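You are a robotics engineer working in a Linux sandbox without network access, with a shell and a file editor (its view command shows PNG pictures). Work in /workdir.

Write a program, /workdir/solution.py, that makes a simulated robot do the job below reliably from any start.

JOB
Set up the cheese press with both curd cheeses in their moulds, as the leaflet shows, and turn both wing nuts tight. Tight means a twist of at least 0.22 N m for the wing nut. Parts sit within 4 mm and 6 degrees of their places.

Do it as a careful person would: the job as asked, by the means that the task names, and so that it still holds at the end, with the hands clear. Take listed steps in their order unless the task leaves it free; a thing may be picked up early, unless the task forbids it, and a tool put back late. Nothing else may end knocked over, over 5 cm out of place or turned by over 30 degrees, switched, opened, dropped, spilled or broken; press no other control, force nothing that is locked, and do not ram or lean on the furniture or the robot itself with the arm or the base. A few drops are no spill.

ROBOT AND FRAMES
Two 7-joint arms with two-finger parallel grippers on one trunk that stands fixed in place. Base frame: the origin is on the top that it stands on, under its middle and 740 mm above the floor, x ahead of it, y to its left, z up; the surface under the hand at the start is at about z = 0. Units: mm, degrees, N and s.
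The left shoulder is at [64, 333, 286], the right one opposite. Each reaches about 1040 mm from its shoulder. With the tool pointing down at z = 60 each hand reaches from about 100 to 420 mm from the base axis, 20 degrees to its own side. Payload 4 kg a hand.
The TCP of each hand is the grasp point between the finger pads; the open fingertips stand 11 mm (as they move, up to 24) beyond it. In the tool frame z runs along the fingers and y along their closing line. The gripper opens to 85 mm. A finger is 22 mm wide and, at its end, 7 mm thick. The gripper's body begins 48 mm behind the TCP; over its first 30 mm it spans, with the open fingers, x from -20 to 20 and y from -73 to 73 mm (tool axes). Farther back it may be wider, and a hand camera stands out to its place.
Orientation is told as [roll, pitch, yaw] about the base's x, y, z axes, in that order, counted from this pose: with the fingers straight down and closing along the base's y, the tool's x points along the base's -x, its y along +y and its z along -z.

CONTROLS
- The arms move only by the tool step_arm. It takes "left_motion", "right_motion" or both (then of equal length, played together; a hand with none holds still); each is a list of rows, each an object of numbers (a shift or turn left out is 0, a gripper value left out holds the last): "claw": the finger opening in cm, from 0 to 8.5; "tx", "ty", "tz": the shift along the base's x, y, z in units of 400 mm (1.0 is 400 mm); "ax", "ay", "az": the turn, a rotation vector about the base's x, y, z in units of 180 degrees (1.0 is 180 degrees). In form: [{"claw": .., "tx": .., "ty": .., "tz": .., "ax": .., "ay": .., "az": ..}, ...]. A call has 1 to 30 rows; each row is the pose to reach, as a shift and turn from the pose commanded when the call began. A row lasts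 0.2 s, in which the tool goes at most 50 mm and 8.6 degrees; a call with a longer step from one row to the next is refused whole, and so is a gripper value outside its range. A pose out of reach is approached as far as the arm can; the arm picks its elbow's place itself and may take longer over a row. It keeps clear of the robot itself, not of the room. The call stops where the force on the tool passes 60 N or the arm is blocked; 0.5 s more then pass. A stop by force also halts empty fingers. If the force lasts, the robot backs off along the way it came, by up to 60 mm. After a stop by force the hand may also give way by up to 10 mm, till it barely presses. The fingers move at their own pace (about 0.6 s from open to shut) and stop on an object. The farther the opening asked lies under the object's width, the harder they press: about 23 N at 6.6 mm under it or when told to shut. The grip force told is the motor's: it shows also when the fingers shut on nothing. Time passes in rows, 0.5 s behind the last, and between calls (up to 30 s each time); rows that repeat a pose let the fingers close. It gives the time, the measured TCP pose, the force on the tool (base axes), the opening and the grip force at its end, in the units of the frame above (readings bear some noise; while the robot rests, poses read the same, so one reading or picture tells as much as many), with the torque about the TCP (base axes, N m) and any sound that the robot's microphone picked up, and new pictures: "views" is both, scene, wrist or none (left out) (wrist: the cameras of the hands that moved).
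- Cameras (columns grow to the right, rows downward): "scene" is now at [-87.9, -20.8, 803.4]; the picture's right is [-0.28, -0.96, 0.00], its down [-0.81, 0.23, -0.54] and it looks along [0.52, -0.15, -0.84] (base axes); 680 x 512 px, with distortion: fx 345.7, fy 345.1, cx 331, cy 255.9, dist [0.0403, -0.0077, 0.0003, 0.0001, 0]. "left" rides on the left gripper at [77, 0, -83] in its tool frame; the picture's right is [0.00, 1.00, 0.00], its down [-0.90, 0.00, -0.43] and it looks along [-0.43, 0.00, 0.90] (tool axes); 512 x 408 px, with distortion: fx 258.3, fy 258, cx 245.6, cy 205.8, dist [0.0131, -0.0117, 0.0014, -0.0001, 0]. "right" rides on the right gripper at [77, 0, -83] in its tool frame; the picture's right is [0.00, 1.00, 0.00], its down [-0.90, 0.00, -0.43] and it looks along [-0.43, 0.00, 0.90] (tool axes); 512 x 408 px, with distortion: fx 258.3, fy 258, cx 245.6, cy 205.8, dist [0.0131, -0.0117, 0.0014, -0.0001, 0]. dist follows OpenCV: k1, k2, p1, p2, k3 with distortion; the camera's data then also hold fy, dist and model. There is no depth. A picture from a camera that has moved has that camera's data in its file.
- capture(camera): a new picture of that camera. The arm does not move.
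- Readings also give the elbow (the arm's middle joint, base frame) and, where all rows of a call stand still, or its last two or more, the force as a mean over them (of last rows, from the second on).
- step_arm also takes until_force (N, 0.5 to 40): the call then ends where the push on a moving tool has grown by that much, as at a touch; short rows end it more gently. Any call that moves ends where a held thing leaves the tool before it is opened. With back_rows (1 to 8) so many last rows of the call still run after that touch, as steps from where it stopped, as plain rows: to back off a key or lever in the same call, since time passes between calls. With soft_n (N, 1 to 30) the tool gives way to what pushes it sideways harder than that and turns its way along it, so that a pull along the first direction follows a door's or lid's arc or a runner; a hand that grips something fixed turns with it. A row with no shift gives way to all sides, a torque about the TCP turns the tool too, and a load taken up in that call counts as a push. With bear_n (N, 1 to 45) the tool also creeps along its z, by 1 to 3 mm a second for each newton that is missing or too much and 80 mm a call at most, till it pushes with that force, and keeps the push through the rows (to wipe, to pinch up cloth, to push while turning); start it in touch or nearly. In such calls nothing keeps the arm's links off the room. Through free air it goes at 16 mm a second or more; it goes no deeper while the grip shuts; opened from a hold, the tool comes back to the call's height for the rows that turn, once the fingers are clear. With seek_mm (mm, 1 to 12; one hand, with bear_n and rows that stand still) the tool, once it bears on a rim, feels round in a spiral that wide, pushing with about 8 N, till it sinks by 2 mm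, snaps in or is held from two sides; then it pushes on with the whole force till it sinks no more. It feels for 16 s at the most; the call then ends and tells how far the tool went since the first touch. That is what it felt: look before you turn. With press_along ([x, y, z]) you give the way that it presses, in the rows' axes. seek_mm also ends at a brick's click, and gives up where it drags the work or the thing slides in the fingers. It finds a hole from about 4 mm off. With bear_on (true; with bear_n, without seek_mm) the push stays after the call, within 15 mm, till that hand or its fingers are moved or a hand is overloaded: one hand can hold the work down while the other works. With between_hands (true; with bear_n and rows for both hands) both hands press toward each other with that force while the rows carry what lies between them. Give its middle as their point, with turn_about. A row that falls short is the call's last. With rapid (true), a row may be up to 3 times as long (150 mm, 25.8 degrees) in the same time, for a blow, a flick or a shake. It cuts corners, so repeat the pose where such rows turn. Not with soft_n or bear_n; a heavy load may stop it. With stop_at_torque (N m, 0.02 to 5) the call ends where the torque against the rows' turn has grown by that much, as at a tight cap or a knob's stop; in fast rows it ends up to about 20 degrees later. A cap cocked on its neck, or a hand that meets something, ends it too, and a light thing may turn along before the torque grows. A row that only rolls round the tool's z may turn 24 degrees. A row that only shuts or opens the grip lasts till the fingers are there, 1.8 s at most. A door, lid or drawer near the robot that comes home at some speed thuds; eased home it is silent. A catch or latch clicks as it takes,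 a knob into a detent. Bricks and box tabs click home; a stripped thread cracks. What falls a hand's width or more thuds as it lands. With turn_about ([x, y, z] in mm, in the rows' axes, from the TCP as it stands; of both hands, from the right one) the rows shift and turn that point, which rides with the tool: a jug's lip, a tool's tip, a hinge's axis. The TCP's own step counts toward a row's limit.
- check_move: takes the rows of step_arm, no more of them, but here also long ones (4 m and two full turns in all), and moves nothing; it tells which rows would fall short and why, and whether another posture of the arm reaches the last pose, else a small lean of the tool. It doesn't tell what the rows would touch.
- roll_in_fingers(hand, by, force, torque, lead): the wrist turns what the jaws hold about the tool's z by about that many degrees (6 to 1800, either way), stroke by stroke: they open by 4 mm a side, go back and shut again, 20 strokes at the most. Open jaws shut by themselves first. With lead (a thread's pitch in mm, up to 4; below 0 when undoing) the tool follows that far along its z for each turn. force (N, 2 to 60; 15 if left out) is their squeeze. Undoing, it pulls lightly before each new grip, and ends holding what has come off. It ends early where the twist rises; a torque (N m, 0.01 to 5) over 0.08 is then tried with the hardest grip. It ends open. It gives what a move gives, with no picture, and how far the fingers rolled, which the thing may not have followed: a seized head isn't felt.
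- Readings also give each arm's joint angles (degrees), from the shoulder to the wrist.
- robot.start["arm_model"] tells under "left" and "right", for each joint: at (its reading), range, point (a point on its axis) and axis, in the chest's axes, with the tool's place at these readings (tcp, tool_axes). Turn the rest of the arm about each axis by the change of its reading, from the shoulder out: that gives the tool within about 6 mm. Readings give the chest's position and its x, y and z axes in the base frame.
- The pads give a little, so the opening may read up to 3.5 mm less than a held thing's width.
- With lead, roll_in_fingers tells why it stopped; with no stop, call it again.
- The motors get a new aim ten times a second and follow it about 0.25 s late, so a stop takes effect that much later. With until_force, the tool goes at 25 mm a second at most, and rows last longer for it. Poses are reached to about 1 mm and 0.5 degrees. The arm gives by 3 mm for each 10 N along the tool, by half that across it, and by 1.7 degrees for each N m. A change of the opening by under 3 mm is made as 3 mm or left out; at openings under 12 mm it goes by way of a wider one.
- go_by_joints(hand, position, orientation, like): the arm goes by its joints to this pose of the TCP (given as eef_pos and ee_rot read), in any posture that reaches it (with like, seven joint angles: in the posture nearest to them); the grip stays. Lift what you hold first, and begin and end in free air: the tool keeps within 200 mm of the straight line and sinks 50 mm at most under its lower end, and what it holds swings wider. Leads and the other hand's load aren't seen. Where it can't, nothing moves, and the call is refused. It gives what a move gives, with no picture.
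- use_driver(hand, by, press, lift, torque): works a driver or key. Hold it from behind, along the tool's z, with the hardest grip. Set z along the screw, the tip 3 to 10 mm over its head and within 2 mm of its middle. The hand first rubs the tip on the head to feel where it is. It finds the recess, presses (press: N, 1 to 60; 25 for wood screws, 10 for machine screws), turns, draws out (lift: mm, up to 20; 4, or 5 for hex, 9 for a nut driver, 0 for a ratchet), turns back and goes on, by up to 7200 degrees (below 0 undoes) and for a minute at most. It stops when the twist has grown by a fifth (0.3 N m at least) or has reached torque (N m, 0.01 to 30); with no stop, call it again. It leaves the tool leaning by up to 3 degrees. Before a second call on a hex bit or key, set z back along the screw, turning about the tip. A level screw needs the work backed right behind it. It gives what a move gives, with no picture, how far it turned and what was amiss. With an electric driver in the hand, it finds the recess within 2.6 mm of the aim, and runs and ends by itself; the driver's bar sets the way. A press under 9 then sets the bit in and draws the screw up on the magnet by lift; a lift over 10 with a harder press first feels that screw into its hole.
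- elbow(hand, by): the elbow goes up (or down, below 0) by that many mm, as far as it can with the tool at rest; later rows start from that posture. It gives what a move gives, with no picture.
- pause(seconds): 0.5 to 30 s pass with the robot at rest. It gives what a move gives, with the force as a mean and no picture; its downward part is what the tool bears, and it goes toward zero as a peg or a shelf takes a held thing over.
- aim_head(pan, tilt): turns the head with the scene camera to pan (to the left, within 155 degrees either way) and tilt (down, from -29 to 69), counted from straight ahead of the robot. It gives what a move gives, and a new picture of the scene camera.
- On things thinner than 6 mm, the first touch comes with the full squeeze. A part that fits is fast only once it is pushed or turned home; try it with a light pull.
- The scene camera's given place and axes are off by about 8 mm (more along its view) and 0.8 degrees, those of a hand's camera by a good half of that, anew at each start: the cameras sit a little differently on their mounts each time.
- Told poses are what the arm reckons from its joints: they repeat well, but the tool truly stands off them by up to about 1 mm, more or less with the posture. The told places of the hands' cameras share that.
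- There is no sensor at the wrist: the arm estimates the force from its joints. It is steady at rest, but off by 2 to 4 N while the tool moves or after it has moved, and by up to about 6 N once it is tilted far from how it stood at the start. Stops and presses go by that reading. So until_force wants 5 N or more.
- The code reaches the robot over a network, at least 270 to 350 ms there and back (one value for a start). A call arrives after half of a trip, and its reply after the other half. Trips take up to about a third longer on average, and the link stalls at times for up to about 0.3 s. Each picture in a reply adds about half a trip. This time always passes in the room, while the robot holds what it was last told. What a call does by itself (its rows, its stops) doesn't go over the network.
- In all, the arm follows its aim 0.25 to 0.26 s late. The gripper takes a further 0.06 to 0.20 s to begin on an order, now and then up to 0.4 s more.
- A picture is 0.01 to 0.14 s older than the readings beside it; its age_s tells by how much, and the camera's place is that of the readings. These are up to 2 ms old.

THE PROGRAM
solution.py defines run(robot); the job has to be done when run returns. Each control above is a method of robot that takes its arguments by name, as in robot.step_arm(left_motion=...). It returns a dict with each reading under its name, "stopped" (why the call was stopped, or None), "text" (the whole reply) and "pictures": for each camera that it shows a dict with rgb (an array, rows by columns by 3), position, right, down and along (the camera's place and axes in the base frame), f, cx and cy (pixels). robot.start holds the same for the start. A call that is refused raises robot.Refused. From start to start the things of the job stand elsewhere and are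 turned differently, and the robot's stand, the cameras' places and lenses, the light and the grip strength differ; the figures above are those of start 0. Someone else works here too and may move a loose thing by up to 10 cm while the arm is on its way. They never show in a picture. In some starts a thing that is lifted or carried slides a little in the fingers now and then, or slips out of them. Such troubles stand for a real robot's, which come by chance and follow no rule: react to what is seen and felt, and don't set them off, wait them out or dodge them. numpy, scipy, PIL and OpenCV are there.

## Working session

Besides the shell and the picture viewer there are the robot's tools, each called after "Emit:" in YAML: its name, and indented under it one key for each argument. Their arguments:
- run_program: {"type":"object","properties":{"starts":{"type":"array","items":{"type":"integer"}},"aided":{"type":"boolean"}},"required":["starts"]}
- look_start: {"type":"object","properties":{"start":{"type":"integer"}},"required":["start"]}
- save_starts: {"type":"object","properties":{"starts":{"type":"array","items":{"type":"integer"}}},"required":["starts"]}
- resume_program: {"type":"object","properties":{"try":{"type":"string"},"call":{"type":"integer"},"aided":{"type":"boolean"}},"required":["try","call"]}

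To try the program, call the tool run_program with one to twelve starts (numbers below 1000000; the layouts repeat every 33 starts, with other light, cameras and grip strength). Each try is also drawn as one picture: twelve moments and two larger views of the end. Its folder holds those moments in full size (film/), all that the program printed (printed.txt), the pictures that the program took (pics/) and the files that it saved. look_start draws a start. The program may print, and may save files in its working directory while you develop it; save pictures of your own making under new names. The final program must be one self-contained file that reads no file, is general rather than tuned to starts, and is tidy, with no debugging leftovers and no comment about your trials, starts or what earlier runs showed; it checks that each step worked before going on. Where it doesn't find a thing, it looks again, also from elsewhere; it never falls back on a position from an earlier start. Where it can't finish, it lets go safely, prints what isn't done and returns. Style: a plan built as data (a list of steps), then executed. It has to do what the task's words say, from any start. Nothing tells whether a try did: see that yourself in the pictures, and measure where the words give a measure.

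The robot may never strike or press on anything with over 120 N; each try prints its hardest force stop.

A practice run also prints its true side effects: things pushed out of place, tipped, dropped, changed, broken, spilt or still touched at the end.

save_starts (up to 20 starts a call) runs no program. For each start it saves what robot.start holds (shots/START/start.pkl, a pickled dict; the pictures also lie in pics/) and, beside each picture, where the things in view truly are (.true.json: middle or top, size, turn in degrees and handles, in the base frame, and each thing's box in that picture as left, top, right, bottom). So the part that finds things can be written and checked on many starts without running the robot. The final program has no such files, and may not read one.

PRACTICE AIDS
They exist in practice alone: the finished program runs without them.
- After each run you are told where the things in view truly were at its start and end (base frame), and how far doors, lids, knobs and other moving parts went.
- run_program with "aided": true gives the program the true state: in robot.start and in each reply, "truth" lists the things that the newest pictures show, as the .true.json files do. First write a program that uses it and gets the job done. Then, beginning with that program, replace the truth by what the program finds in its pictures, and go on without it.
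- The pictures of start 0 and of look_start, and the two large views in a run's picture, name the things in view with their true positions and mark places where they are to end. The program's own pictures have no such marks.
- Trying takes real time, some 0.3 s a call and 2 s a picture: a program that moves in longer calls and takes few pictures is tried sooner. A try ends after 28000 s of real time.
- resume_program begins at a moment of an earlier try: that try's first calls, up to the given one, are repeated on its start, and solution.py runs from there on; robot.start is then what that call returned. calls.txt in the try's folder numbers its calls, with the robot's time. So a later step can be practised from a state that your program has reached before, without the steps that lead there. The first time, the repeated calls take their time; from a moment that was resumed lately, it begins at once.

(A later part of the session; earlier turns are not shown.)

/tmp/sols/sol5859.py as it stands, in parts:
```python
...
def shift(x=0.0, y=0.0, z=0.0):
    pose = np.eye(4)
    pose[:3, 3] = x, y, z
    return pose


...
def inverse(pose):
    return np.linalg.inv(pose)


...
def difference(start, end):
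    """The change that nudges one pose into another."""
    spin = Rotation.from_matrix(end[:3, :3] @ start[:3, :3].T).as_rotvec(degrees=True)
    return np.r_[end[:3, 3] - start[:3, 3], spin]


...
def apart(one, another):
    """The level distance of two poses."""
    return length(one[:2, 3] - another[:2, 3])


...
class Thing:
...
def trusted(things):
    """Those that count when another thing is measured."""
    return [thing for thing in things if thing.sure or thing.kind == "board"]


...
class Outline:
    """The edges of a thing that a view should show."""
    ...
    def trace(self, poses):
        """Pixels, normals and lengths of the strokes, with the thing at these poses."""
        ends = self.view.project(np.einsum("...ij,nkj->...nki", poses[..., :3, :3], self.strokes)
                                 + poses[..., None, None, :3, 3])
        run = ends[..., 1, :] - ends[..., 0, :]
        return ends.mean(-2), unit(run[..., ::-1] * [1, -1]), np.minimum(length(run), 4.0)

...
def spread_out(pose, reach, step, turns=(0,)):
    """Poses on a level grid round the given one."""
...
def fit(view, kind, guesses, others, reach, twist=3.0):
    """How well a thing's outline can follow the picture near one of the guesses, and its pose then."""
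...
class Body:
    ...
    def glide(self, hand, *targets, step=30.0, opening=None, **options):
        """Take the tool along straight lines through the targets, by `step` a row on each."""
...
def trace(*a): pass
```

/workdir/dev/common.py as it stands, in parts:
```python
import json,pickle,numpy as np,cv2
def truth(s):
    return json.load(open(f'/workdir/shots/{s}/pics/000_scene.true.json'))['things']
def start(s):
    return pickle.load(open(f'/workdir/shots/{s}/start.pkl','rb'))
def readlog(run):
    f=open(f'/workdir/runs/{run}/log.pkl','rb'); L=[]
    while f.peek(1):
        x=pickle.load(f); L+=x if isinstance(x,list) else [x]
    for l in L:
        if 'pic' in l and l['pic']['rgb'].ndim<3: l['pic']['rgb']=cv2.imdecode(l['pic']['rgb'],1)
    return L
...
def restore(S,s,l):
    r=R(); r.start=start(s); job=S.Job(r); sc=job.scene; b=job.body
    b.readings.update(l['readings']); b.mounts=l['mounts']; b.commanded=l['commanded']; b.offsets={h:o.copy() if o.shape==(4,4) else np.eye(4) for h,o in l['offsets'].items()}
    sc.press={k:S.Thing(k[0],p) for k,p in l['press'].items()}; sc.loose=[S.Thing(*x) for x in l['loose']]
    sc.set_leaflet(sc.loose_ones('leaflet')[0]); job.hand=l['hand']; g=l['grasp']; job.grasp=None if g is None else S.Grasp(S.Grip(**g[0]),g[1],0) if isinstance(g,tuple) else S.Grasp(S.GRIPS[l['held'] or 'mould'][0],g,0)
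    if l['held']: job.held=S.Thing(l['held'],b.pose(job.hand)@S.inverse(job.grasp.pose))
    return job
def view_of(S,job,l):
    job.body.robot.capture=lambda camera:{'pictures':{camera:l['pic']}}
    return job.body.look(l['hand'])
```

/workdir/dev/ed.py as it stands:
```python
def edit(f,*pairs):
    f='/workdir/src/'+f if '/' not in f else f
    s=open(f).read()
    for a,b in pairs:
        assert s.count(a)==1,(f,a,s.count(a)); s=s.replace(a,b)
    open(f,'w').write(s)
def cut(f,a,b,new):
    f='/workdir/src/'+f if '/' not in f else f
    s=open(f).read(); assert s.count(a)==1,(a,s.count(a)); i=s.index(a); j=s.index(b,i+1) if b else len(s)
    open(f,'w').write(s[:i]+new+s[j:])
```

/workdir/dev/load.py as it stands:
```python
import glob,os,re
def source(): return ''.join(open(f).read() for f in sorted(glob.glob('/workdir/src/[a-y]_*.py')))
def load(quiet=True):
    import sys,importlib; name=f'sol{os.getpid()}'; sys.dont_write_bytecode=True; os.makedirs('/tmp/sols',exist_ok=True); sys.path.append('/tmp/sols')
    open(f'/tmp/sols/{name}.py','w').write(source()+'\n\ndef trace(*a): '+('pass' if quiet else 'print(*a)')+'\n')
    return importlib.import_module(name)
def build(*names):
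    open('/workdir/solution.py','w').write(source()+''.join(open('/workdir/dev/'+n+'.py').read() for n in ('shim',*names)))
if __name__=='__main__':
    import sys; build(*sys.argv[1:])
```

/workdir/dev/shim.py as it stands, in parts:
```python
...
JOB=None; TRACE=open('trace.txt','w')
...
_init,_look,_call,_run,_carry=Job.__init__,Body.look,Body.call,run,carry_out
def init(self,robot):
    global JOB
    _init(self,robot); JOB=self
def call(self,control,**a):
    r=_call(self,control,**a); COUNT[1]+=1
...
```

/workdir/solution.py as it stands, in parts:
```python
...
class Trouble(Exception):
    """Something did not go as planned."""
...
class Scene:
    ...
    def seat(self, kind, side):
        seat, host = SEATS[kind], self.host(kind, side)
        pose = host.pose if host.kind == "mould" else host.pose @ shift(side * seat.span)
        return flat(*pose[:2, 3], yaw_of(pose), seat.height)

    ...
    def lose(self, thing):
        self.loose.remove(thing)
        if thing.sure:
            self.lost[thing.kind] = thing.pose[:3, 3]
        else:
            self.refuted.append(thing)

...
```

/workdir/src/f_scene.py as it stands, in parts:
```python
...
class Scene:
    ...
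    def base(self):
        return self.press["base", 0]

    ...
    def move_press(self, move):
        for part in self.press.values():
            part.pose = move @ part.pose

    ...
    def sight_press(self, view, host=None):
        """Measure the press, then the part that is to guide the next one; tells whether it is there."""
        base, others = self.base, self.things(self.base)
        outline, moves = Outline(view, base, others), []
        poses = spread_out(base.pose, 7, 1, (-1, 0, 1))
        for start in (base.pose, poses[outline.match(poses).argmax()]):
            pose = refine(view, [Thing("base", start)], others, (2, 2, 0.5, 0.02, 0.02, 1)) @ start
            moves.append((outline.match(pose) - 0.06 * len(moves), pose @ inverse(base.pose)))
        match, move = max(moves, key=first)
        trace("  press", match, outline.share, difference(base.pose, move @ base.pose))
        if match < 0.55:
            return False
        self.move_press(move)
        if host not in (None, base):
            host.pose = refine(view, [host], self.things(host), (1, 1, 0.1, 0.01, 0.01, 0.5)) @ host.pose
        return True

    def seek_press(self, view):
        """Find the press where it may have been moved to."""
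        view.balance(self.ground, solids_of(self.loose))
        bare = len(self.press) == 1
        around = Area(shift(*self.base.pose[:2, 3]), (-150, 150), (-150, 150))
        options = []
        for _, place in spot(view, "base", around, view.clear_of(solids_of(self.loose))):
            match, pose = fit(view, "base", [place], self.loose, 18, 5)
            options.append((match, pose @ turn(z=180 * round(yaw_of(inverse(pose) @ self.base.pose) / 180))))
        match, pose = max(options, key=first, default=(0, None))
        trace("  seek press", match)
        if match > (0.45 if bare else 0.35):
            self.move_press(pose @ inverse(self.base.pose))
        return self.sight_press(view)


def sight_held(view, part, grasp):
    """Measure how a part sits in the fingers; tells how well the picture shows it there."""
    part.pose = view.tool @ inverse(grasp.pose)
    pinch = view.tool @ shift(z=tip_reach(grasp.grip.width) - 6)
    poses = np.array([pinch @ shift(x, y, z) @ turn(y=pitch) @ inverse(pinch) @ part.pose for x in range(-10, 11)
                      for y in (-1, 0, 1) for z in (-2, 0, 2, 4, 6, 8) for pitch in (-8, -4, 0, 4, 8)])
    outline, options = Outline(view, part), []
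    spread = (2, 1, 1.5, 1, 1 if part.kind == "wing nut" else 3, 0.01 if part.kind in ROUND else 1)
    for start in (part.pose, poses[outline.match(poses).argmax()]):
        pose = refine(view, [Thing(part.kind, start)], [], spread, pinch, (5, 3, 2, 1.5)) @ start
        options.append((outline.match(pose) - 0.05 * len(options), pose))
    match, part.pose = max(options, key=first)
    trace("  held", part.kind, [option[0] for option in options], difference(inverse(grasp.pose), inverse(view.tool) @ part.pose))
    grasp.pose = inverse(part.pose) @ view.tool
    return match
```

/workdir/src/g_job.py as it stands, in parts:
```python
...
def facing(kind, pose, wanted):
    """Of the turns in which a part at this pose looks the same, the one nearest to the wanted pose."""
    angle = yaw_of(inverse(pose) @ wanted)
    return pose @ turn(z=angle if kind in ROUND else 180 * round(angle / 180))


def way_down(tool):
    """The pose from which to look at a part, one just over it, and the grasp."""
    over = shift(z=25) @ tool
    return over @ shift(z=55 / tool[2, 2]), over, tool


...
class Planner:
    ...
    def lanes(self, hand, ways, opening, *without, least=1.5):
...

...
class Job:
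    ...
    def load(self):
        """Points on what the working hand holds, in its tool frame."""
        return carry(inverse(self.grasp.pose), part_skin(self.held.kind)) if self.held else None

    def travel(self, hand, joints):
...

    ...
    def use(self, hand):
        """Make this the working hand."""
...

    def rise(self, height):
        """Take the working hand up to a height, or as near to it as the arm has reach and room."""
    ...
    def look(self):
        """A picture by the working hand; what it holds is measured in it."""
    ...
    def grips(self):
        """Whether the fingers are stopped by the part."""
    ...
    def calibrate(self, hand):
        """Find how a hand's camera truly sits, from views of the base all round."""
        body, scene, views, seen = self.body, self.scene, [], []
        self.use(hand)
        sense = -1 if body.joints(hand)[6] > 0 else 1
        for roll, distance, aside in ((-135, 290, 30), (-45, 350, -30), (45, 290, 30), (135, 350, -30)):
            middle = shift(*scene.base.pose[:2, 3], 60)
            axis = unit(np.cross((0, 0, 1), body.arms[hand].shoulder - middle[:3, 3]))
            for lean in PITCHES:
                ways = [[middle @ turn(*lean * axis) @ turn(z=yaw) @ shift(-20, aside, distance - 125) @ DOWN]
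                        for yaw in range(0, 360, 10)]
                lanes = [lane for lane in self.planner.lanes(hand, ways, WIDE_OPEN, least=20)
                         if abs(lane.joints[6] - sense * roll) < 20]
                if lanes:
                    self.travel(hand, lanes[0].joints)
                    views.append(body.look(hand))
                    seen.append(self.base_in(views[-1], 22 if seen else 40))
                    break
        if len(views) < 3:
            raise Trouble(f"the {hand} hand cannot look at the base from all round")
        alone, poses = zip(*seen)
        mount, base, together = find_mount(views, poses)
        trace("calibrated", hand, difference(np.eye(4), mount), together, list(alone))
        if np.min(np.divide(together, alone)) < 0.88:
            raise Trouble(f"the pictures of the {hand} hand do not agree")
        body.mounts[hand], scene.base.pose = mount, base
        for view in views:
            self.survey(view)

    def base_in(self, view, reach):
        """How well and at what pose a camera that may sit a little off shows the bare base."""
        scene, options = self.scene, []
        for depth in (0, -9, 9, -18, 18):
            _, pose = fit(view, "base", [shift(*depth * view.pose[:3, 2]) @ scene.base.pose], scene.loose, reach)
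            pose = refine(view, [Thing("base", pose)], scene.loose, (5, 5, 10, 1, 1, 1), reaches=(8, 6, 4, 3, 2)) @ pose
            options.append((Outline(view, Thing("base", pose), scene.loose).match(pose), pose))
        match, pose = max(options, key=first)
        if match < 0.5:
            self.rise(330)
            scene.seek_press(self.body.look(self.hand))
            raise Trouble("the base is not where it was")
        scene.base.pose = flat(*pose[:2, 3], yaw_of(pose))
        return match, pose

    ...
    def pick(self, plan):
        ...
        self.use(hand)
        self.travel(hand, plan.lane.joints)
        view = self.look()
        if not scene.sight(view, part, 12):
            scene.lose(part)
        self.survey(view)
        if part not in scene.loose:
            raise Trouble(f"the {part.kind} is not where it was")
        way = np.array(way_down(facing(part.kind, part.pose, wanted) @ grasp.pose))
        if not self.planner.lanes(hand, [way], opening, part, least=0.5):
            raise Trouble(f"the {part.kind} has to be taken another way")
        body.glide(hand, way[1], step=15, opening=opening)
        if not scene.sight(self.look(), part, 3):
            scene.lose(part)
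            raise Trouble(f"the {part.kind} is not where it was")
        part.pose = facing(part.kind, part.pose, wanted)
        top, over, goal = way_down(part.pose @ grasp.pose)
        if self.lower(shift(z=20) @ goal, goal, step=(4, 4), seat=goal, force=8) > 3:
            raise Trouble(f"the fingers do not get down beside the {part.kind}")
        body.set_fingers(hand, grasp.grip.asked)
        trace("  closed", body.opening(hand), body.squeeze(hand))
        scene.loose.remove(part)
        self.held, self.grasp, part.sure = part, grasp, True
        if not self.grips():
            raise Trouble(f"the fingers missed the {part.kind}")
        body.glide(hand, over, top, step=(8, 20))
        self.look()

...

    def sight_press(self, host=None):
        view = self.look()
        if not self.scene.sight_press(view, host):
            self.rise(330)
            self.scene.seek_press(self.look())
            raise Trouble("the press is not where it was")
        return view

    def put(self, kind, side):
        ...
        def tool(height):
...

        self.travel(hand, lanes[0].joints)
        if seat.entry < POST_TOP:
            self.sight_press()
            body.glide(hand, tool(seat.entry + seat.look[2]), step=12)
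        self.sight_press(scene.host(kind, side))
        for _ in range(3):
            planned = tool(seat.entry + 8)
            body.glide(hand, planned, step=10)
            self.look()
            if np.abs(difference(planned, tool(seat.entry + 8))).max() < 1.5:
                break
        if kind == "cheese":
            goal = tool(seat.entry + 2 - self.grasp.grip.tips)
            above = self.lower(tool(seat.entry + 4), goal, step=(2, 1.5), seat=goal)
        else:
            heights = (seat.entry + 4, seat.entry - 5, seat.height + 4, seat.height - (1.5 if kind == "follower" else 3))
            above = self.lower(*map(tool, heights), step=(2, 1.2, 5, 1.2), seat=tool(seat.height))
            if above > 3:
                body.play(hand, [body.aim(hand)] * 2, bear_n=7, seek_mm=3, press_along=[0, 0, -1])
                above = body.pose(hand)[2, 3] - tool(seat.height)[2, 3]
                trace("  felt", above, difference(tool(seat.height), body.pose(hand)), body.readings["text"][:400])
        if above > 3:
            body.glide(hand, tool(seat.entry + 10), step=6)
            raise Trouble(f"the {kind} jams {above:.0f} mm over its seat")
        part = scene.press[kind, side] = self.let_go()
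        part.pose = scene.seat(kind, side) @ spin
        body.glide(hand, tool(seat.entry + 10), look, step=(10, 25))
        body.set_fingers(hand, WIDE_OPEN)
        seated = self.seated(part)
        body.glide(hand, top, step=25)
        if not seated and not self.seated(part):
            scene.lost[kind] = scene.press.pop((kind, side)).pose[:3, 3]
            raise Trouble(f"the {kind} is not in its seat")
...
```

```bash
cd /workdir/dev; python3 - <<'E'
from ed import *
edit('f_scene.py',('''        if match < 0.55:
            return False
        self.move_press(move)''','''        if match < 0.5:
            return False
        self.move_press(move)'''))
cut('f_scene.py','    def seek_press(self, view):','def sight_held','''    def seek_press(self, view):
        """Find the press where it may have been moved to."""
        match, pose = fit(view, "base", spread_out(self.base.pose, 100, 50), trusted(self.loose), 27)
        trace("  seek press", match, difference(self.base.pose, pose))
        if match > 0.4:
            self.move_press(pose @ inverse(self.base.pose))


''')
edit('g_job.py',('''            body.glide(hand, planned, step=10)
            self.look()
''','''            body.glide(hand, planned, step=10)
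            self.sight_press()
'''))
E
cat > c19.py <<'E'
import sys,time; from common import *; import load; S=load.load()
np.set_printoptions(precision=1,suppress=True,linewidth=200); rng=np.random.default_rng(1)
for run in sys.argv[1:]:
  s=int(run.split('start')[1]); L=readlog(run); n=0
  for i,l in enumerate(L):
    job=restore(S,s,l); v=view_of(S,job,l); sc=job.scene; kind=l['held']
    if v.tool[2,3]<185 or S.apart(v.tool,sc.base.pose)>130 or i<7: continue
    n+=1
    if n%2: continue
    if kind: job.held.pose=v.tool@S.inverse(job.grasp.pose); v.screens+=job.held.solids
    p0=sc.base.pose.copy(); a=rng.uniform(0,6.3); r=rng.uniform(60,100); sc.move_press(S.shift(r*np.cos(a),r*np.sin(a)))
    out=[]; S.trace=lambda *a: out.append(a[1]); t0=time.time(); ok=sc.sight_press(v); sc.seek_press(v)
    print(run,i,kind,round(v.tool[2,3]),ok,np.round(out,2).tolist(),S.difference(p0,sc.base.pose)[[0,1,5]],round(time.time()-t0),flush=True)
E
(python3 c19.py 014_start0 > /tmp/a.txt & python3 c19.py 013_start1 > /tmp/b.txt; wait); cat /tmp/a.txt /tmp/b.txt
```

```text
014_start0 17 tray 203 False [-0.04, 0.78] [ 0.5 -0.4 -0.2] 4
014_start0 31 mould 225 False [-0.01, 0.8] [ 0.4 -0.5 -0. ] 6
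014_start0 45 cheese 218 False [0.06, 0.86] [0.1 0.2 0. ] 8
014_start0 59 follower 214 False [-0.09, 0.81] [ 0.4 -0.8 -0.1] 7
014_start0 67 wooden bar 195 True [0.56, 0.88] [-0.1  0.5 -0. ] 5
014_start0 72 spring 207 False [0.05, 0.79] [-0.2  0.3  0. ] 7
014_start0 74 None 207 False [0.18, 0.66] [-0.2  0.3 -0.1] 9
014_start0 79 spring 205 False [0.14, 0.86] [-0.  -0.2  0. ] 7
014_start0 84 red bar 200 False [-0.05, 0.57] [34.4 13.3  0.1] 5
014_start0 86 None 200 False [0.14, 0.52] [-0.1 -0.1 -0.1] 8
014_start0 91 wing nut 195 False [0.27, 0.47] [ 39.2 -97.   -0. ] 7
014_start0 96 wing nut 200 False [-0.01, 0.48] [-0.4  0.7  0.5] 8
014_start0 98 None 200 False [0.13, 0.52] [  64.3 -124.4    0. ] 5
014_start0 100 None 221 False [0.42, 0.58] [-0.9  2.5 -1.7] 5
014_start0 102 None 221 False [0.05, 0.38] [52.4 83.8  0. ] 7
014_start0 104 None 223 False [0.19, 0.51] [ 0.1  0.5 -0.1] 10
014_start0 106 None 225 False [0.11, 0.56] [  32.8 -137.4   -0.1] 8
013_start1 14 tray 202 False [0.04, 0.91] [-41.7 -57.7   0.3] 2
013_start1 28 mould 224 False [0.05, 0.89] [ 1.4 -0.3 -0.2] 7
013_start1 48 cheese 214 False [0.17, 0.79] [-1.3 -0.6  1. ] 7
013_start1 62 follower 215 False [0.01, 0.72] [-0.9  0.2  0.3] 9
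013_start1 70 wooden bar 196 False [-0.02, 0.77] [  4.1 -48.6  -0. ] 5
013_start1 75 spring 206 False [0.32, 0.68] [ 1.2 -0.1 -0.3] 8
013_start1 77 None 207 False [0.13, 0.67] [ 0.4 -0.1 -0. ] 10
013_start1 82 spring 203 False [0.16, 0.69] [-0.1 -0.2 -0. ] 5
013_start1 87 red bar 198 False [0.39, 0.68] [-25.3  50.5  -0.2] 5
013_start1 89 None 199 False [0.44, 0.52] [-0.3 -0.3 -0.1] 7
013_start1 94 wing nut 196 False [0.39, 0.5] [65.8  4.9 -0.2] 7
013_start1 96 wing nut 195 False [0.37, 0.49] [-0.3  0.2 -0.1] 8
013_start1 98 wing nut 196 False [0.11, 0.79] [139.2   6.3   0.2] 5
013_start1 103 wing nut 199 False [0.25, 0.55] [-142.4    4.     0.2] 8
013_start1 105 None 199 False [0.07, 0.45] [-0.1 -0.   0.1] 8
013_start1 107 None 223 False [0.07, 0.42] [ 0.3  0.1 -0.1] 10
```

```bash
cd /workdir/dev; python3 - <<'E'
from ed import *
cut('f_scene.py','    def seek_press(self, view):','def sight_held','''    def seek_press(self, view):
        """Find the press where it may have been moved to."""
        def agreement(move):
            parts = [Thing(part.kind, move @ part.pose) for part in self.press.values()]
            outlines = [Outline(view, part, [near for near in parts if near is not part]) for part in parts]
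            counts = [len(outline.points) for outline in outlines]
            return np.dot([outline.match(outline.thing.pose) for outline in outlines], counts) / (sum(counts) + 80)

        moves = [fit(view, "base", [guess], trusted(self.loose), 27)[1] @ inverse(self.base.pose)
                 for guess in spread_out(self.base.pose, 100, 50)]
        match, move = max(((agreement(move), move) for move in moves), key=first)
        trace("  seek press", match, difference(self.base.pose, move @ self.base.pose))
        if match > 0.3:
            self.move_press(move)


''')
E
(python3 c19.py 014_start0 > /tmp/a.txt & python3 c19.py 013_start1 > /tmp/b.txt; wait); cat /tmp/a.txt /tmp/b.txt
```

```text
014_start0 17 tray 203 False [-0.04, 0.58] [ 0.5 -0.4 -0.2] 4
014_start0 31 mould 225 False [-0.01, 0.73] [ 0.4 -0.5 -0. ] 7
014_start0 45 cheese 218 False [0.06, 0.73] [0.1 0.2 0. ] 9
014_start0 59 follower 214 False [-0.09, 0.76] [ 0.4 -0.8 -0.1] 8
014_start0 67 wooden bar 195 True [0.56, 0.61] [-0.1  0.5 -0. ] 6
014_start0 72 spring 207 False [0.05, 0.67] [-0.2  0.3  0. ] 9
014_start0 74 None 207 False [0.18, 0.68] [-0.2  0.3 -0.1] 10
014_start0 79 spring 205 False [0.14, 0.65] [-0.  -0.2  0. ] 8
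014_start0 84 red bar 200 False [-0.05, 0.37] [3.1 1.2 0.1] 7
014_start0 86 None 200 False [0.14, 0.68] [-0.1 -0.1 -0.1] 9
014_start0 91 wing nut 195 False [0.27, 0.69] [-0.1 -0.3  0. ] 9
014_start0 96 wing nut 200 False [-0.01, 0.48] [-0.4  0.7  0.5] 10
014_start0 98 None 200 False [0.13, 0.48] [-1.   1.7  1. ] 6
014_start0 100 None 221 False [0.42, 0.56] [-0.9  2.5 -1.7] 7
014_start0 102 None 221 False [0.05, 0.25] [52.4 83.8  0. ] 9
014_start0 104 None 223 False [0.19, 0.67] [ 0.1  0.5 -0.1] 11
014_start0 106 None 225 False [0.11, 0.62] [ 0.1 -0.5  0. ] 9
013_start1 14 tray 202 False [0.04, 0.66] [-1.   0.5  0.3] 3
013_start1 28 mould 224 False [0.05, 0.68] [ 1.4 -0.3 -0.2] 8
013_start1 48 cheese 214 False [0.17, 0.67] [ 0.3 -0.2  0.1] 8
013_start1 62 follower 215 False [0.01, 0.7] [-0.9  0.2  0.3] 10
013_start1 70 wooden bar 196 False [-0.02, 0.53] [ 0.7 -7.1 -0. ] 7
013_start1 75 spring 206 False [0.32, 0.66] [ 1.2 -0.1 -0.3] 10
013_start1 77 None 207 False [0.13, 0.67] [ 0.4 -0.1 -0. ] 11
013_start1 82 spring 203 False [0.16, 0.68] [-0.1 -0.2 -0. ] 6
013_start1 87 red bar 198 False [0.39, 0.34] [ 0.1 -8.6  0.1] 6
013_start1 89 None 199 False [0.44, 0.62] [-0.3 -0.3 -0.1] 9
013_start1 94 wing nut 196 False [0.39, 0.63] [-0.2 -0.1 -0.1] 9
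013_start1 96 wing nut 195 False [0.37, 0.63] [-0.3  0.2 -0.1] 9
013_start1 98 wing nut 196 False [0.11, 0.63] [-0.3  0.5 -0. ] 6
013_start1 103 wing nut 199 False [0.25, 0.62] [-1.3  1.   0.2] 9
013_start1 105 None 199 False [0.07, 0.6] [-0.1 -0.   0.1] 10
013_start1 107 None 223 False [0.07, 0.54] [ 0.3  0.1 -0.1] 11
```

```bash
cd /workdir/dev; python3 - <<'E'
from ed import *
edit('g_job.py',('''        scene.loose.remove(part)
        self.held, self.grasp, part.sure = part, grasp, True
        if not self.grips():
            raise Trouble(f"the fingers missed the {part.kind}")
''','''        self.grasp = grasp
        if not self.grips():
            scene.lose(part)
            raise Trouble(f"the fingers missed the {part.kind}")
        scene.loose.remove(part)
        self.held, part.sure = part, True
'''),
('''        way = np.array(way_down(facing(part.kind, part.pose, wanted) @ grasp.pose))
        if not self.planner.lanes(hand, [way], opening, part, least=0.5):
            raise Trouble(f"the {part.kind} has to be taken another way")
        body.glide(hand, way[1], step=15, opening=opening)
''','''        body.glide(hand, way()[1], step=15, opening=opening)
'''),
('''        part.pose = facing(part.kind, part.pose, wanted)
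        top, over, goal = way_down(part.pose @ grasp.pose)
''','''        top, over, goal = way()
'''),
('''        self.use(hand)
        self.travel(hand, plan.lane.joints)
        view = self.look()
''','''
        def way():
            part.pose = facing(part.kind, part.pose, wanted)
            tools = way_down(part.pose @ grasp.pose)
            if not self.planner.lanes(hand, [tools], opening, part, least=0.5):
                raise Trouble(f"the {part.kind} has to be taken another way")
            return tools

        self.use(hand)
        self.travel(hand, plan.lane.joints)
        view = self.look()
'''),
('''            self.rise(330)
            scene.seek_press(self.body.look(self.hand))
            raise Trouble("the base is not where it was")
''','''            self.seek_press()
            raise Trouble("the base is not where it was")
'''),
('''    def sight_press(self, host=None):
        view = self.look()
        if not self.scene.sight_press(view, host):
            self.rise(330)
            self.scene.seek_press(self.look())
''','''    def seek_press(self):
        self.rise(330)
        self.scene.seek_press(self.look())

    def sight_press(self, host=None):
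        view = self.look()
        if not self.scene.sight_press(view, host):
            self.seek_press()
'''),
('''            body.glide(hand, tool(seat.entry + 10), step=6)
            raise''','''            body.glide(hand, tool(seat.entry + 10), step=6)
            self.seek_press()
            raise'''))
edit('/workdir/dev/shim.py',("    _init(self,robot); JOB=self\n","    _init(self,robot); JOB=self; pickle.dump({k:v for k,v in robot.start.items() if k!='pictures'},open('start.pkl','wb'))\n"))
edit('/workdir/dev/common.py',("    f=open(f'/workdir/runs/{run}/log.pkl','rb'); L=[]\n","    f=open(f'/workdir/runs/{run}/log.pkl','rb'); L=[]\n    if os.path.exists(f'/workdir/runs/{run}/start.pkl'): STARTS[int(run.split('start')[1])]=pickle.load(open(f'/workdir/runs/{run}/start.pkl','rb'))\n"),
("import json,pickle","STARTS={}\nimport os,json,pickle"),("r.start=start(s); job","r.start=STARTS.get(s) or start(s); job"),("shots/{s}/pics/000","shots/{s%33}/pics/000"))
E
python3 load.py; python3 -m pyflakes ../solution.py 2>&1 | head
```

```text
python3.13: No module named pyflakes
```

Emit:
run_program:
  starts: [11,23,25,3,4,6,7,8]
  aided: true

```text
start 11: the program ran to its end; ended at 1656 s after 585 calls; force stops 0; side effects: none; picture: runs/015_start11/film.png
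truly, at the start (base frame, mm): cheese press base middle [293.0, 99.0, 80.0], turned -133.0 degrees; whey tray middle [459.0, 290.0, 9.0], turned -137.0 degrees; wooden press bar middle [-76.0, 75.0, 8.0], turned 31.0 degrees; red top bar middle [190.0, -277.0, 6.0], turned 121.0 degrees; cheese mould middle [209.0, 347.0, 24.0], turned -43.0 degrees; curd cheese middle [-36.0, -157.0, 17.0], turned 50.0 degrees; wooden follower middle [467.0, 428.0, 14.0], turned -127.0 degrees; press spring middle [101.0, 90.0, 12.0], turned 133.0 degrees; cheese mould middle [576.0, 257.0, 24.0], turned 178.0 degrees; curd cheese middle [93.0, -126.0, 27.0], turned 56.0 degrees; wooden follower middle [746.0, 199.0, 14.0], turned -48.0 degrees; press spring middle [-74.0, -220.0, 12.0], turned -42.0 degrees; wing nut middle [473.0, 179.0, 9.0], turned 176.0 degrees; wing nut middle [592.0, 389.0, 9.0], turned -60.0 degrees; cheese press leaflet middle [579.0, -34.0, 133.0], turned -135.0 degrees; curd board middle [105.0, -60.0, 5.0], turned -134.0 degrees
truly, at the end (base frame, mm): cheese press base middle [293.0, 99.0, 80.0], turned -133.0 degrees; whey tray middle [293.0, 98.0, 33.0], turned -133.0 degrees; wooden press bar middle [293.0, 100.0, 102.0], turned 47.0 degrees; red top bar middle [293.0, 99.0, 140.0], turned -133.0 degrees; cheese mould middle [320.0, 128.0, 52.0], turned -86.0 degrees; wooden follower middle [264.0, 70.0, 80.0], turned 116.0 degrees; cheese mould middle [265.0, 68.0, 52.0], turned 120.0 degrees; wooden follower middle [319.0, 127.0, 80.0], turned -55.0 degrees; wing nut middle [416.0, 81.0, 8.0], turned 39.0 degrees; wing nut middle [362.0, 173.0, 162.0], turned -73.0 degrees
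set the second wing nut in its place: the left arm was stopped: stopped (left hand): the held thing left the tool; the commanded pose is now the measured one
set the second wing nut in its place: the wing nut has to be taken another way
set the second wing nut in its place: the wing nut is not where it was
set the second wing nut in its place: no wing nut is to be found
set the second wing nut in its place: no wing nut is to be found
set the second wing nut in its place: no wing nut is to be found
set the second wing nut in its place: no wing nut is to be found
set the second wing nut in its place: no wing nut is to be found
set the second wing nut in its place: no wing nut is to be found
set the second wing nut in its place: the wing nut has to be taken another way
Not done: set the second wing nut in its place; turn the first wing nut down to the bar; turn the second wing nut tight; turn the first wing nut tight; try the second wing nut again

start 23: the program ran to its end; ended at 1804 s after 628 calls; force stops 0; side effects: none; picture: runs/015_start23/film.png
truly, at the start (base frame, mm): cheese press base middle [404.0, 49.0, 80.0], turned -135.0 degrees; whey tray middle [388.0, 308.0, 9.0], turned -67.0 degrees; wooden press bar middle [205.0, -198.0, 8.0], turned -136.0 degrees; red top bar middle [264.0, -231.0, 6.0], turned -132.0 degrees; cheese mould middle [699.0, 384.0, 24.0], turned -117.0 degrees; curd cheese middle [177.0, -7.0, 27.0], turned -17.0 degrees; wooden follower middle [532.0, 413.0, 14.0], turned -155.0 degrees; press spring middle [200.0, -436.0, 12.0], turned 51.0 degrees; cheese mould middle [569.0, 173.0, 24.0], turned -73.0 degrees; curd cheese middle [293.0, -332.0, 17.0], turned -46.0 degrees; wooden follower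 middle [807.0, 139.0, 14.0], turned -125.0 degrees; press spring middle [30.0, -255.0, 12.0], turned -51.0 degrees; wing nut middle [245.0, 88.0, 9.0], turned 157.0 degrees; wing nut middle [730.0, 36.0, 9.0], turned -16.0 degrees; cheese press leaflet middle [573.0, -177.0, 133.0], turned -133.0 degrees; curd board middle [153.0, -85.0, 5.0], turned -106.0 degrees
truly, at the end (base frame, mm): cheese press base middle [404.0, 49.0, 80.0], turned -135.0 degrees; whey tray middle [402.0, 48.0, 33.0], turned -135.0 degrees; wooden press bar middle [404.0, 49.0, 99.0], turned -135.0 degrees; red top bar middle [403.0, 49.0, 137.0], turned -135.0 degrees; cheese mould middle [374.0, 19.0, 52.0], turned 161.0 degrees; curd cheese middle [432.0, 77.0, 49.0], turned 5.0 degrees; wooden follower middle [371.0, 137.0, 28.0], turned -100.0 degrees; press spring middle [475.0, 122.0, 111.0], turned 45.0 degrees; cheese mould middle [431.0, 76.0, 52.0], turned -57.0 degrees; wooden follower middle [376.0, 19.0, 80.0], turned -64.0 degrees; wing nut middle [245.0, 88.0, 9.0], turned 157.0 degrees; wing nut middle [730.0, 36.0, 9.0], turned -16.0 degrees
set the second cheese in its place: the cheese has to be taken another way
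set the second cheese in its place: the cheese has to be taken another way
set the first follower in its place: the follower is not in the fingers as it should be
set the first follower in its place: the follower is not in the fingers as it should be
set the second follower in its place: the follower jams 10 mm over its seat
set the red bar in its place: the red bar is not in its seat
set the red bar in its place: no red bar is to be found
set the red bar in its place: no red bar is to be found
set the red bar in its place: no red bar is to be found
set the red bar in its place: no red bar is to be found
set the red bar in its place: no red bar is to be found
set the red bar in its place: no red bar is to be found
set the red bar in its place: no red bar is to be found
set the red bar in its place: no red bar is to be found
set the red bar in its place: no red bar is to be found
Not done: set the red bar in its place; set the first wing nut in its place; set the second wing nut in its place; turn the first wing nut down to the bar; turn the second wing nut tight; turn the first wing nut tight; try the second wing nut again

start 25: the program ran to its end; ended at 1215 s after 439 calls; force stops 0; side effects: none; picture: runs/015_start25/film.png
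truly, at the start (base frame, mm): cheese press base middle [385.0, -150.0, 80.0], turned -90.0 degrees; whey tray middle [127.0, -62.0, 9.0], turned -77.0 degrees; wooden press bar middle [444.0, -579.0, 8.0], turned -85.0 degrees; red top bar middle [199.0, -511.0, 6.0], turned -86.0 degrees; cheese mould middle [469.0, 273.0, 24.0], turned 172.0 degrees; curd cheese middle [361.0, -677.0, 17.0], turned -36.0 degrees; wooden follower middle [313.0, 318.0, 14.0], turned -63.0 degrees; press spring middle [276.0, -626.0, 12.0], turned 72.0 degrees; cheese mould middle [624.0, 83.0, 24.0], turned -100.0 degrees; curd cheese middle [339.0, -333.0, 27.0], turned -167.0 degrees; wooden follower middle [477.0, 104.0, 14.0], turned -44.0 degrees; press spring middle [470.0, -381.0, 12.0], turned -156.0 degrees; wing nut middle [180.0, 187.0, 9.0], turned -62.0 degrees; wing nut middle [486.0, -20.0, 9.0], turned -101.0 degrees; curd board middle [301.0, -417.0, 5.0], turned -90.0 degrees; cheese press leaflet middle [638.0, -214.0, 133.0], turned -97.0 degrees
truly, at the end (base frame, mm): cheese press base middle [385.0, -150.0, 80.0], turned -90.0 degrees; whey tray middle [386.0, -150.0, 33.0], turned -90.0 degrees; wooden press bar middle [385.0, -151.0, 102.0], turned -90.0 degrees; red top bar middle [199.0, -511.0, 6.0], turned -86.0 degrees; cheese mould middle [388.0, -111.0, 52.0], turned 159.0 degrees; wooden follower middle [388.0, -112.0, 80.0], turned -79.0 degrees; press spring middle [378.0, -268.0, 122.0], turned 130.0 degrees; cheese mould middle [387.0, -192.0, 52.0], turned -114.0 degrees; wooden follower middle [387.0, -192.0, 80.0], turned -57.0 degrees; press spring middle [386.0, -50.0, 122.0], turned -62.0 degrees; wing nut middle [180.0, 187.0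, 9.0], turned -62.0 degrees; wing nut middle [486.0, -20.0, 9.0], turned -101.0 degrees
set the second spring in its place: the spring is not in its seat
set the second spring in its place: the spring is not where it was
set the second spring in its place: no spring is to be found
set the second spring in its place: the spring is not where it was
set the second spring in its place: the spring is not where it was
set the second spring in its place: no spring is to be found
set the second spring in its place: no spring is to be found
set the second spring in its place: the spring is not where it was
set the second spring in its place: the spring is not where it was
set the second spring in its place: no spring is to be found
Not done: set the second spring in its place; set the red bar in its place; set the first wing nut in its place; set the second wing nut in its place; turn the first wing nut down to the bar; turn the second wing nut tight; turn the first wing nut tight; try the second wing nut again

start 3: the program ran to its end; ended at 462 s after 185 calls; force stops 0; side effects: none; picture: runs/015_start3/film.png
truly, at the start (base frame, mm): cheese press base middle [336.0, 140.0, 80.0], turned 139.0 degrees; whey tray middle [499.0, 234.0, 9.0], turned 116.0 degrees; wooden press bar middle [205.0, -204.0, 8.0], turned -135.0 degrees; red top bar middle [227.0, -280.0, 6.0], turned -127.0 degrees; cheese mould middle [742.0, 104.0, 24.0], turned 77.0 degrees; curd cheese middle [162.0, -128.0, 27.0], turned 127.0 degrees; wooden follower middle [679.0, 194.0, 14.0], turned -32.0 degrees; press spring middle [277.0, 23.0, 12.0], turned 174.0 degrees; cheese mould middle [377.0, 384.0, 24.0], turned -101.0 degrees; curd cheese middle [365.0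, -79.0, 17.0], turned -112.0 degrees; wooden follower middle [553.0, 64.0, 14.0], turned 14.0 degrees; press spring middle [33.0, -210.0, 12.0], turned -95.0 degrees; wing nut middle [644.0, 344.0, 9.0], turned -165.0 degrees; wing nut middle [671.0, 271.0, 9.0], turned -127.0 degrees; cheese press leaflet middle [586.0, -161.0, 133.0], turned -135.0 degrees; curd board middle [206.0, -81.0, 5.0], turned -144.0 degrees
truly, at the end (base frame, mm): cheese press base middle [336.0, 140.0, 80.0], turned 139.0 degrees; whey tray middle [336.0, 140.0, 33.0], turned 139.0 degrees; wooden press bar middle [205.0, -204.0, 8.0], turned -135.0 degrees; red top bar middle [227.0, -280.0, 6.0], turned -127.0 degrees; cheese mould middle [366.0, 114.0, 52.0], turned 51.0 degrees; curd cheese middle [162.0, -128.0, 27.0], turned 127.0 degrees; wooden follower middle [679.0, 194.0, 14.0], turned -32.0 degrees; press spring middle [277.0, 23.0, 12.0], turned 174.0 degrees; cheese mould middle [393.0, 393.0, 30.0], turned -176.0 degrees; curd cheese middle [365.0, -79.0, 17.0], turned -112.0 degrees; wooden follower middle [553.0, 64.0, 14.0], turned 14.0 degrees; press spring middle [33.0, -210.0, 12.0], turned -95.0 degrees; wing nut middle [644.0, 344.0, 9.0], turned -165.0 degrees; wing nut middle [671.0, 271.0, 9.0], turned -127.0 degrees
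set the first mould in its place: the left arm was stopped: stopped (left hand): the held thing left the tool; the commanded pose is now the measured one
set the second mould in its place: no mould is to be found
set the second mould in its place: the left arm found no way: it found no way there; nothing moved
set the second mould in its place: the left arm found no way: it found no way there; nothing moved
set the second mould in its place: the left arm found no way: it found no way there; nothing moved
set the second mould in its place: the left arm found no way: it found no way there; nothing moved
set the second mould in its place: the left arm found no way: it found no way there; nothing moved
set the second mould in its place: the left arm found no way: it found no way there; nothing moved
set the second mould in its place: the left arm found no way: it found no way there; nothing moved
set the second mould in its place: the left arm found no way: it found no way there; nothing moved
set the second mould in its place: the left arm found no way: it found no way there; nothing moved
Not done: set the second mould in its place; set the first cheese in its place; set the second cheese in its place; set the first follower in its place; set the second follower in its place; set the wooden bar in its place; set the first spring in its place; set the second spring in its place; set the red bar in its place; set the first wing nut in its place; set the second wing nut in its place; turn the first wing nut down to the bar; turn the second wing nut tight; turn the first wing nut tight; try the second wing nut again

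start 4: the program ran to its end; ended at 914 s after 338 calls; force stops 0; side effects: none; picture: runs/015_start4/film.png
truly, at the start (base frame, mm): cheese press base middle [354.0, -74.0, 80.0], turned 173.0 degrees; whey tray middle [248.0, 177.0, 9.0], turned 6.0 degrees; wooden press bar middle [392.0, -389.0, 8.0], turned -88.0 degrees; red top bar middle [447.0, -347.0, 6.0], turned -90.0 degrees; cheese mould middle [457.0, 115.0, 24.0], turned -23.0 degrees; curd cheese middle [574.0, -395.0, 17.0], turned -170.0 degrees; wooden follower middle [374.0, 275.0, 14.0], turned -87.0 degrees; press spring middle [337.0, -590.0, 12.0], turned 36.0 degrees; cheese mould middle [517.0, 263.0, 24.0], turned 51.0 degrees; curd cheese middle [258.0, -305.0, 23.0], turned 65.0 degrees; wooden follower middle [243.0, 383.0, 14.0], turned 38.0 degrees; wing nut middle [209.0, 282.0, 9.0], turned -115.0 degrees; wing nut middle [481.0, 365.0, 9.0], turned 139.0 degrees; curd board middle [300.0, -386.0, 5.0], turned -100.0 degrees; cheese press leaflet middle [632.0, -83.0, 133.0], turned -94.0 degrees
truly, at the end (base frame, mm): cheese press base middle [354.0, -74.0, 80.0], turned 173.0 degrees; whey tray middle [355.0, -74.0, 33.0], turned -7.0 degrees; wooden press bar middle [354.0, -74.0, 98.0], turned -8.0 degrees; red top bar middle [447.0, -347.0, 6.0], turned -90.0 degrees; cheese mould middle [395.0, -79.0, 52.0], turned -44.0 degrees; wooden follower middle [395.0, -80.0, 80.0], turned -139.0 degrees; press spring middle [252.0, -61.0, 109.0], turned -173.0 degrees; cheese mould middle [315.0, -70.0, 52.0], turned 18.0 degrees; curd cheese middle [522.0, 22.0, 26.0], turned -8.0 degrees; wooden follower middle [315.0, -70.0, 46.0],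 turned 126.0 degrees; press spring middle [320.0, -208.0, 12.0], turned -47.0 degrees; wing nut middle [209.0, 282.0, 9.0], turned -115.0 degrees; wing nut middle [481.0, 365.0, 9.0], turned 139.0 degrees
set the first cheese in its place: the cheese has to be taken another way
set the first spring in its place: the spring is not in its seat
set the first spring in its place: the spring jams 9 mm over its seat
set the first spring in its place: the spring jams 7 mm over its seat
set the first spring in its place: the spring jams 8 mm over its seat
set the first spring in its place: the spring jams 8 mm over its seat
set the first spring in its place: the spring jams 6 mm over its seat
set the first spring in its place: the spring jams 7 mm over its seat
set the first spring in its place: the spring jams 9 mm over its seat
set the first spring in its place: the spring jams 8 mm over its seat
set the first spring in its place: the spring cannot be brought to its seat
Not done: set the first spring in its place; set the second spring in its place; set the red bar in its place; set the first wing nut in its place; set the second wing nut in its place; turn the first wing nut down to the bar; turn the second wing nut tight; turn the first wing nut tight; try the second wing nut again

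start 6: the program ran to its end; ended at 1123 s after 397 calls; force stops 0; side effects: none; picture: runs/015_start6/film.png
truly, at the start (base frame, mm): cheese press base middle [255.0, -47.0, 80.0], turned 138.0 degrees; whey tray middle [180.0, 193.0, 9.0], turned 174.0 degrees; wooden press bar middle [564.0, -392.0, 8.0], turned -101.0 degrees; red top bar middle [650.0, -409.0, 6.0], turned -89.0 degrees; cheese mould middle [516.0, 36.0, 24.0], turned -146.0 degrees; curd cheese middle [293.0, -498.0, 17.0], turned 115.0 degrees; wooden follower middle [426.0, 324.0, 14.0], turned -84.0 degrees; press spring middle [423.0, -427.0, 12.0], turned 126.0 degrees; cheese mould middle [522.0, 195.0, 24.0], turned -60.0 degrees; curd cheese middle [307.0, -377.0, 27.0], turned 56.0 degrees; wooden follower middle [502.0, 318.0, 14.0], turned 91.0 degrees; press spring middle [206.0, -281.0, 12.0], turned 3.0 degrees; wing nut middle [487.0, -68.0, 9.0], turned -79.0 degrees; wing nut middle [344.0, 289.0, 9.0], turned -54.0 degrees; cheese press leaflet middle [688.0, 0.0, 133.0], turned -87.0 degrees; curd board middle [342.0, -331.0, 5.0], turned -92.0 degrees
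truly, at the end (base frame, mm): cheese press base middle [255.0, -47.0, 80.0], turned 138.0 degrees; whey tray middle [255.0, -46.0, 33.0], turned 138.0 degrees; wooden press bar middle [255.0, -47.0, 102.0], turned -43.0 degrees; red top bar middle [255.0, -47.0, 139.0], turned -43.0 degrees; cheese mould middle [285.0, -74.0, 52.0], turned -101.0 degrees; wooden follower middle [225.0, -22.0, 80.0], turned -127.0 degrees; press spring middle [182.0, 20.0, 122.0], turned -127.0 degrees; cheese mould middle [224.0, -20.0, 52.0], turned -87.0 degrees; wooden follower middle [286.0, -76.0, 79.0], turned 34.0 degrees; press spring middle [329.0, -115.0, 121.0], turned 35.0 degrees; wing nut middle [180.0, 21.0, 155.0], turned 150.0 degrees; wing nut middle [330.0, -116.0, 154.0], turned -26.0 degrees
The press is set up and both wing nuts are tight.

start 7: the program ran to its end; ended at 1504 s after 564 calls; force stops 0; side effects: none; picture: runs/015_start7/film.png
truly, at the start (base frame, mm): cheese press base middle [442.0, 77.0, 80.0], turned -47.0 degrees; whey tray middle [459.0, 358.0, 9.0], turned 119.0 degrees; wooden press bar middle [232.0, -170.0, 8.0], turned -133.0 degrees; red top bar middle [202.0, -336.0, 6.0], turned -146.0 degrees; cheese mould middle [562.0, 167.0, 24.0], turned -146.0 degrees; curd cheese middle [388.0, -148.0, 17.0], turned -36.0 degrees; wooden follower middle [651.0, 210.0, 14.0], turned -51.0 degrees; press spring middle [-9.0, -167.0, 12.0], turned 119.0 degrees; cheese mould middle [845.0, 124.0, 24.0], turned 179.0 degrees; curd cheese middle [206.0, 31.0, 17.0], turned -50.0 degrees; wooden follower middle [611.0, 454.0, 14.0], turned 79.0 degrees; press spring middle [99.0, 35.0, 12.0], turned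 164.0 degrees; wing nut middle [737.0, 63.0, 9.0], turned -104.0 degrees; wing nut middle [725.0, 334.0, 9.0], turned 17.0 degrees; cheese press leaflet middle [584.0, -177.0, 133.0], turned -134.0 degrees; curd board middle [166.0, -117.0, 5.0], turned -135.0 degrees
truly, at the end (base frame, mm): cheese press base middle [442.0, 77.0, 80.0], turned -47.0 degrees; whey tray middle [442.0, 77.0, 33.0], turned 133.0 degrees; wooden press bar middle [442.0, 76.0, 102.0], turned -47.0 degrees; red top bar middle [202.0, -336.0, 6.0], turned -146.0 degrees; cheese mould middle [469.0, 47.0, 52.0], turned 168.0 degrees; wooden follower middle [470.0, 48.0, 80.0], turned -53.0 degrees; press spring middle [443.0, -10.0, 38.0], turned 121.0 degrees; cheese mould middle [415.0, 105.0, 52.0], turned -59.0 degrees; wooden follower middle [416.0, 104.0, 80.0], turned 7.0 degrees; press spring middle [373.0, 151.0, 122.0], turned 87.0 degrees; wing nut middle [737.0, 63.0, 9.0], turned -104.0 degrees; wing nut middle [725.0, 334.0, 9.0], turned 17.0 degrees
set the second cheese in its place: the left arm was stopped: stopped in row 7 (left hand): the held thing left the tool; the commanded pose is now the measured one
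set the second spring in its place: the left arm was stopped: stopped (left hand): the held thing left the tool; the commanded pose is now the measured one
set the second spring in its place: no spring is to be found
set the second spring in its place: no spring is to be found
set the second spring in its place: no spring is to be found
set the second spring in its place: no spring is to be found
set the second spring in its place: no spring is to be found
set the second spring in its place: no spring is to be found
set the second spring in its place: no spring is to be found
set the second spring in its place: no spring is to be found
set the second spring in its place: no spring is to be found
Not done: set the second spring in its place; set the red bar in its place; set the first wing nut in its place; set the second wing nut in its place; turn the first wing nut down to the bar; turn the second wing nut tight; turn the first wing nut tight; try the second wing nut again

start 8: the program ran to its end; ended at 870 s after 278 calls; force stops 0; side effects: none; picture: runs/015_start8/film.png
truly, at the start (base frame, mm): cheese press base middle [365.0, -139.0, 80.0], turned -125.0 degrees; whey tray middle [305.0, 187.0, 9.0], turned 49.0 degrees; wooden press bar middle [483.0, -439.0, 8.0], turned -93.0 degrees; red top bar middle [640.0, -565.0, 6.0], turned -111.0 degrees; cheese mould middle [557.0, -238.0, 24.0], turned -87.0 degrees; curd cheese middle [586.0, -392.0, 17.0], turned 136.0 degrees; wooden follower middle [594.0, 295.0, 14.0], turned -40.0 degrees; press spring middle [315.0, -563.0, 12.0], turned 62.0 degrees; cheese mould middle [672.0, 130.0, 24.0], turned 35.0 degrees; curd cheese middle [359.0, -658.0, 17.0], turned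 76.0 degrees; wooden follower middle [534.0, 193.0, 14.0], turned -37.0 degrees; press spring middle [211.0, -370.0, 12.0], turned 9.0 degrees; wing nut middle [584.0, -127.0, 9.0], turned -33.0 degrees; wing nut middle [508.0, 103.0, 9.0], turned 99.0 degrees; curd board middle [400.0, -465.0, 5.0], turned -90.0 degrees; cheese press leaflet middle [740.0, -201.0, 133.0], turned -89.0 degrees
truly, at the end (base frame, mm): cheese press base middle [365.0, -139.0, 80.0], turned -125.0 degrees; whey tray middle [366.0, -141.0, 33.0], turned 55.0 degrees; wooden press bar middle [483.0, -439.0, 8.0], turned -93.0 degrees; red top bar middle [640.0, -565.0, 6.0], turned -111.0 degrees; cheese mould middle [343.0, -174.0, 52.0], turned -47.0 degrees; curd cheese middle [387.0, -112.0, 49.0], turned -147.0 degrees; wooden follower middle [380.0, -121.0, 80.0], turned -123.0 degrees; press spring middle [315.0, -563.0, 12.0], turned 62.0 degrees; cheese mould middle [387.0, -110.0, 52.0], turned -12.0 degrees; curd cheese middle [345.0, -174.0, 49.0], turned 160.0 degrees; wooden follower middle [290.0, 44.0, 14.0], turned -132.0 degrees; press spring middle [211.0, -370.0, 12.0], turned 9.0 degrees; wing nut middle [584.0, -127.0, 9.0], turned -33.0 degrees; wing nut middle [508.0, 103.0, 9.0], turned 99.0 degrees
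set the first follower in its place: the follower is not in the fingers as it should be
set the first follower in its place: the left arm was stopped: stopped in row 1 (left hand): the held thing left the tool; the commanded pose is now the measured one
set the first follower in its place: the follower jams 46 mm over its seat
set the first follower in its place: the follower jams 27 mm over its seat
set the first follower in its place: the follower jams 27 mm over its seat
set the first follower in its place: the follower jams 27 mm over its seat
set the first follower in its place: the follower jams 27 mm over its seat
set the first follower in its place: the follower jams 25 mm over its seat
set the first follower in its place: the follower jams 30 mm over its seat
set the first follower in its place: the follower jams 27 mm over its seat
Not done: set the first follower in its place; set the second follower in its place; set the wooden bar in its place; set the first spring in its place; set the second spring in its place; set the red bar in its place; set the first wing nut in its place; set the second wing nut in its place; turn the first wing nut down to the bar; turn the second wing nut tight; turn the first wing nut tight; try the second wing nut again
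```

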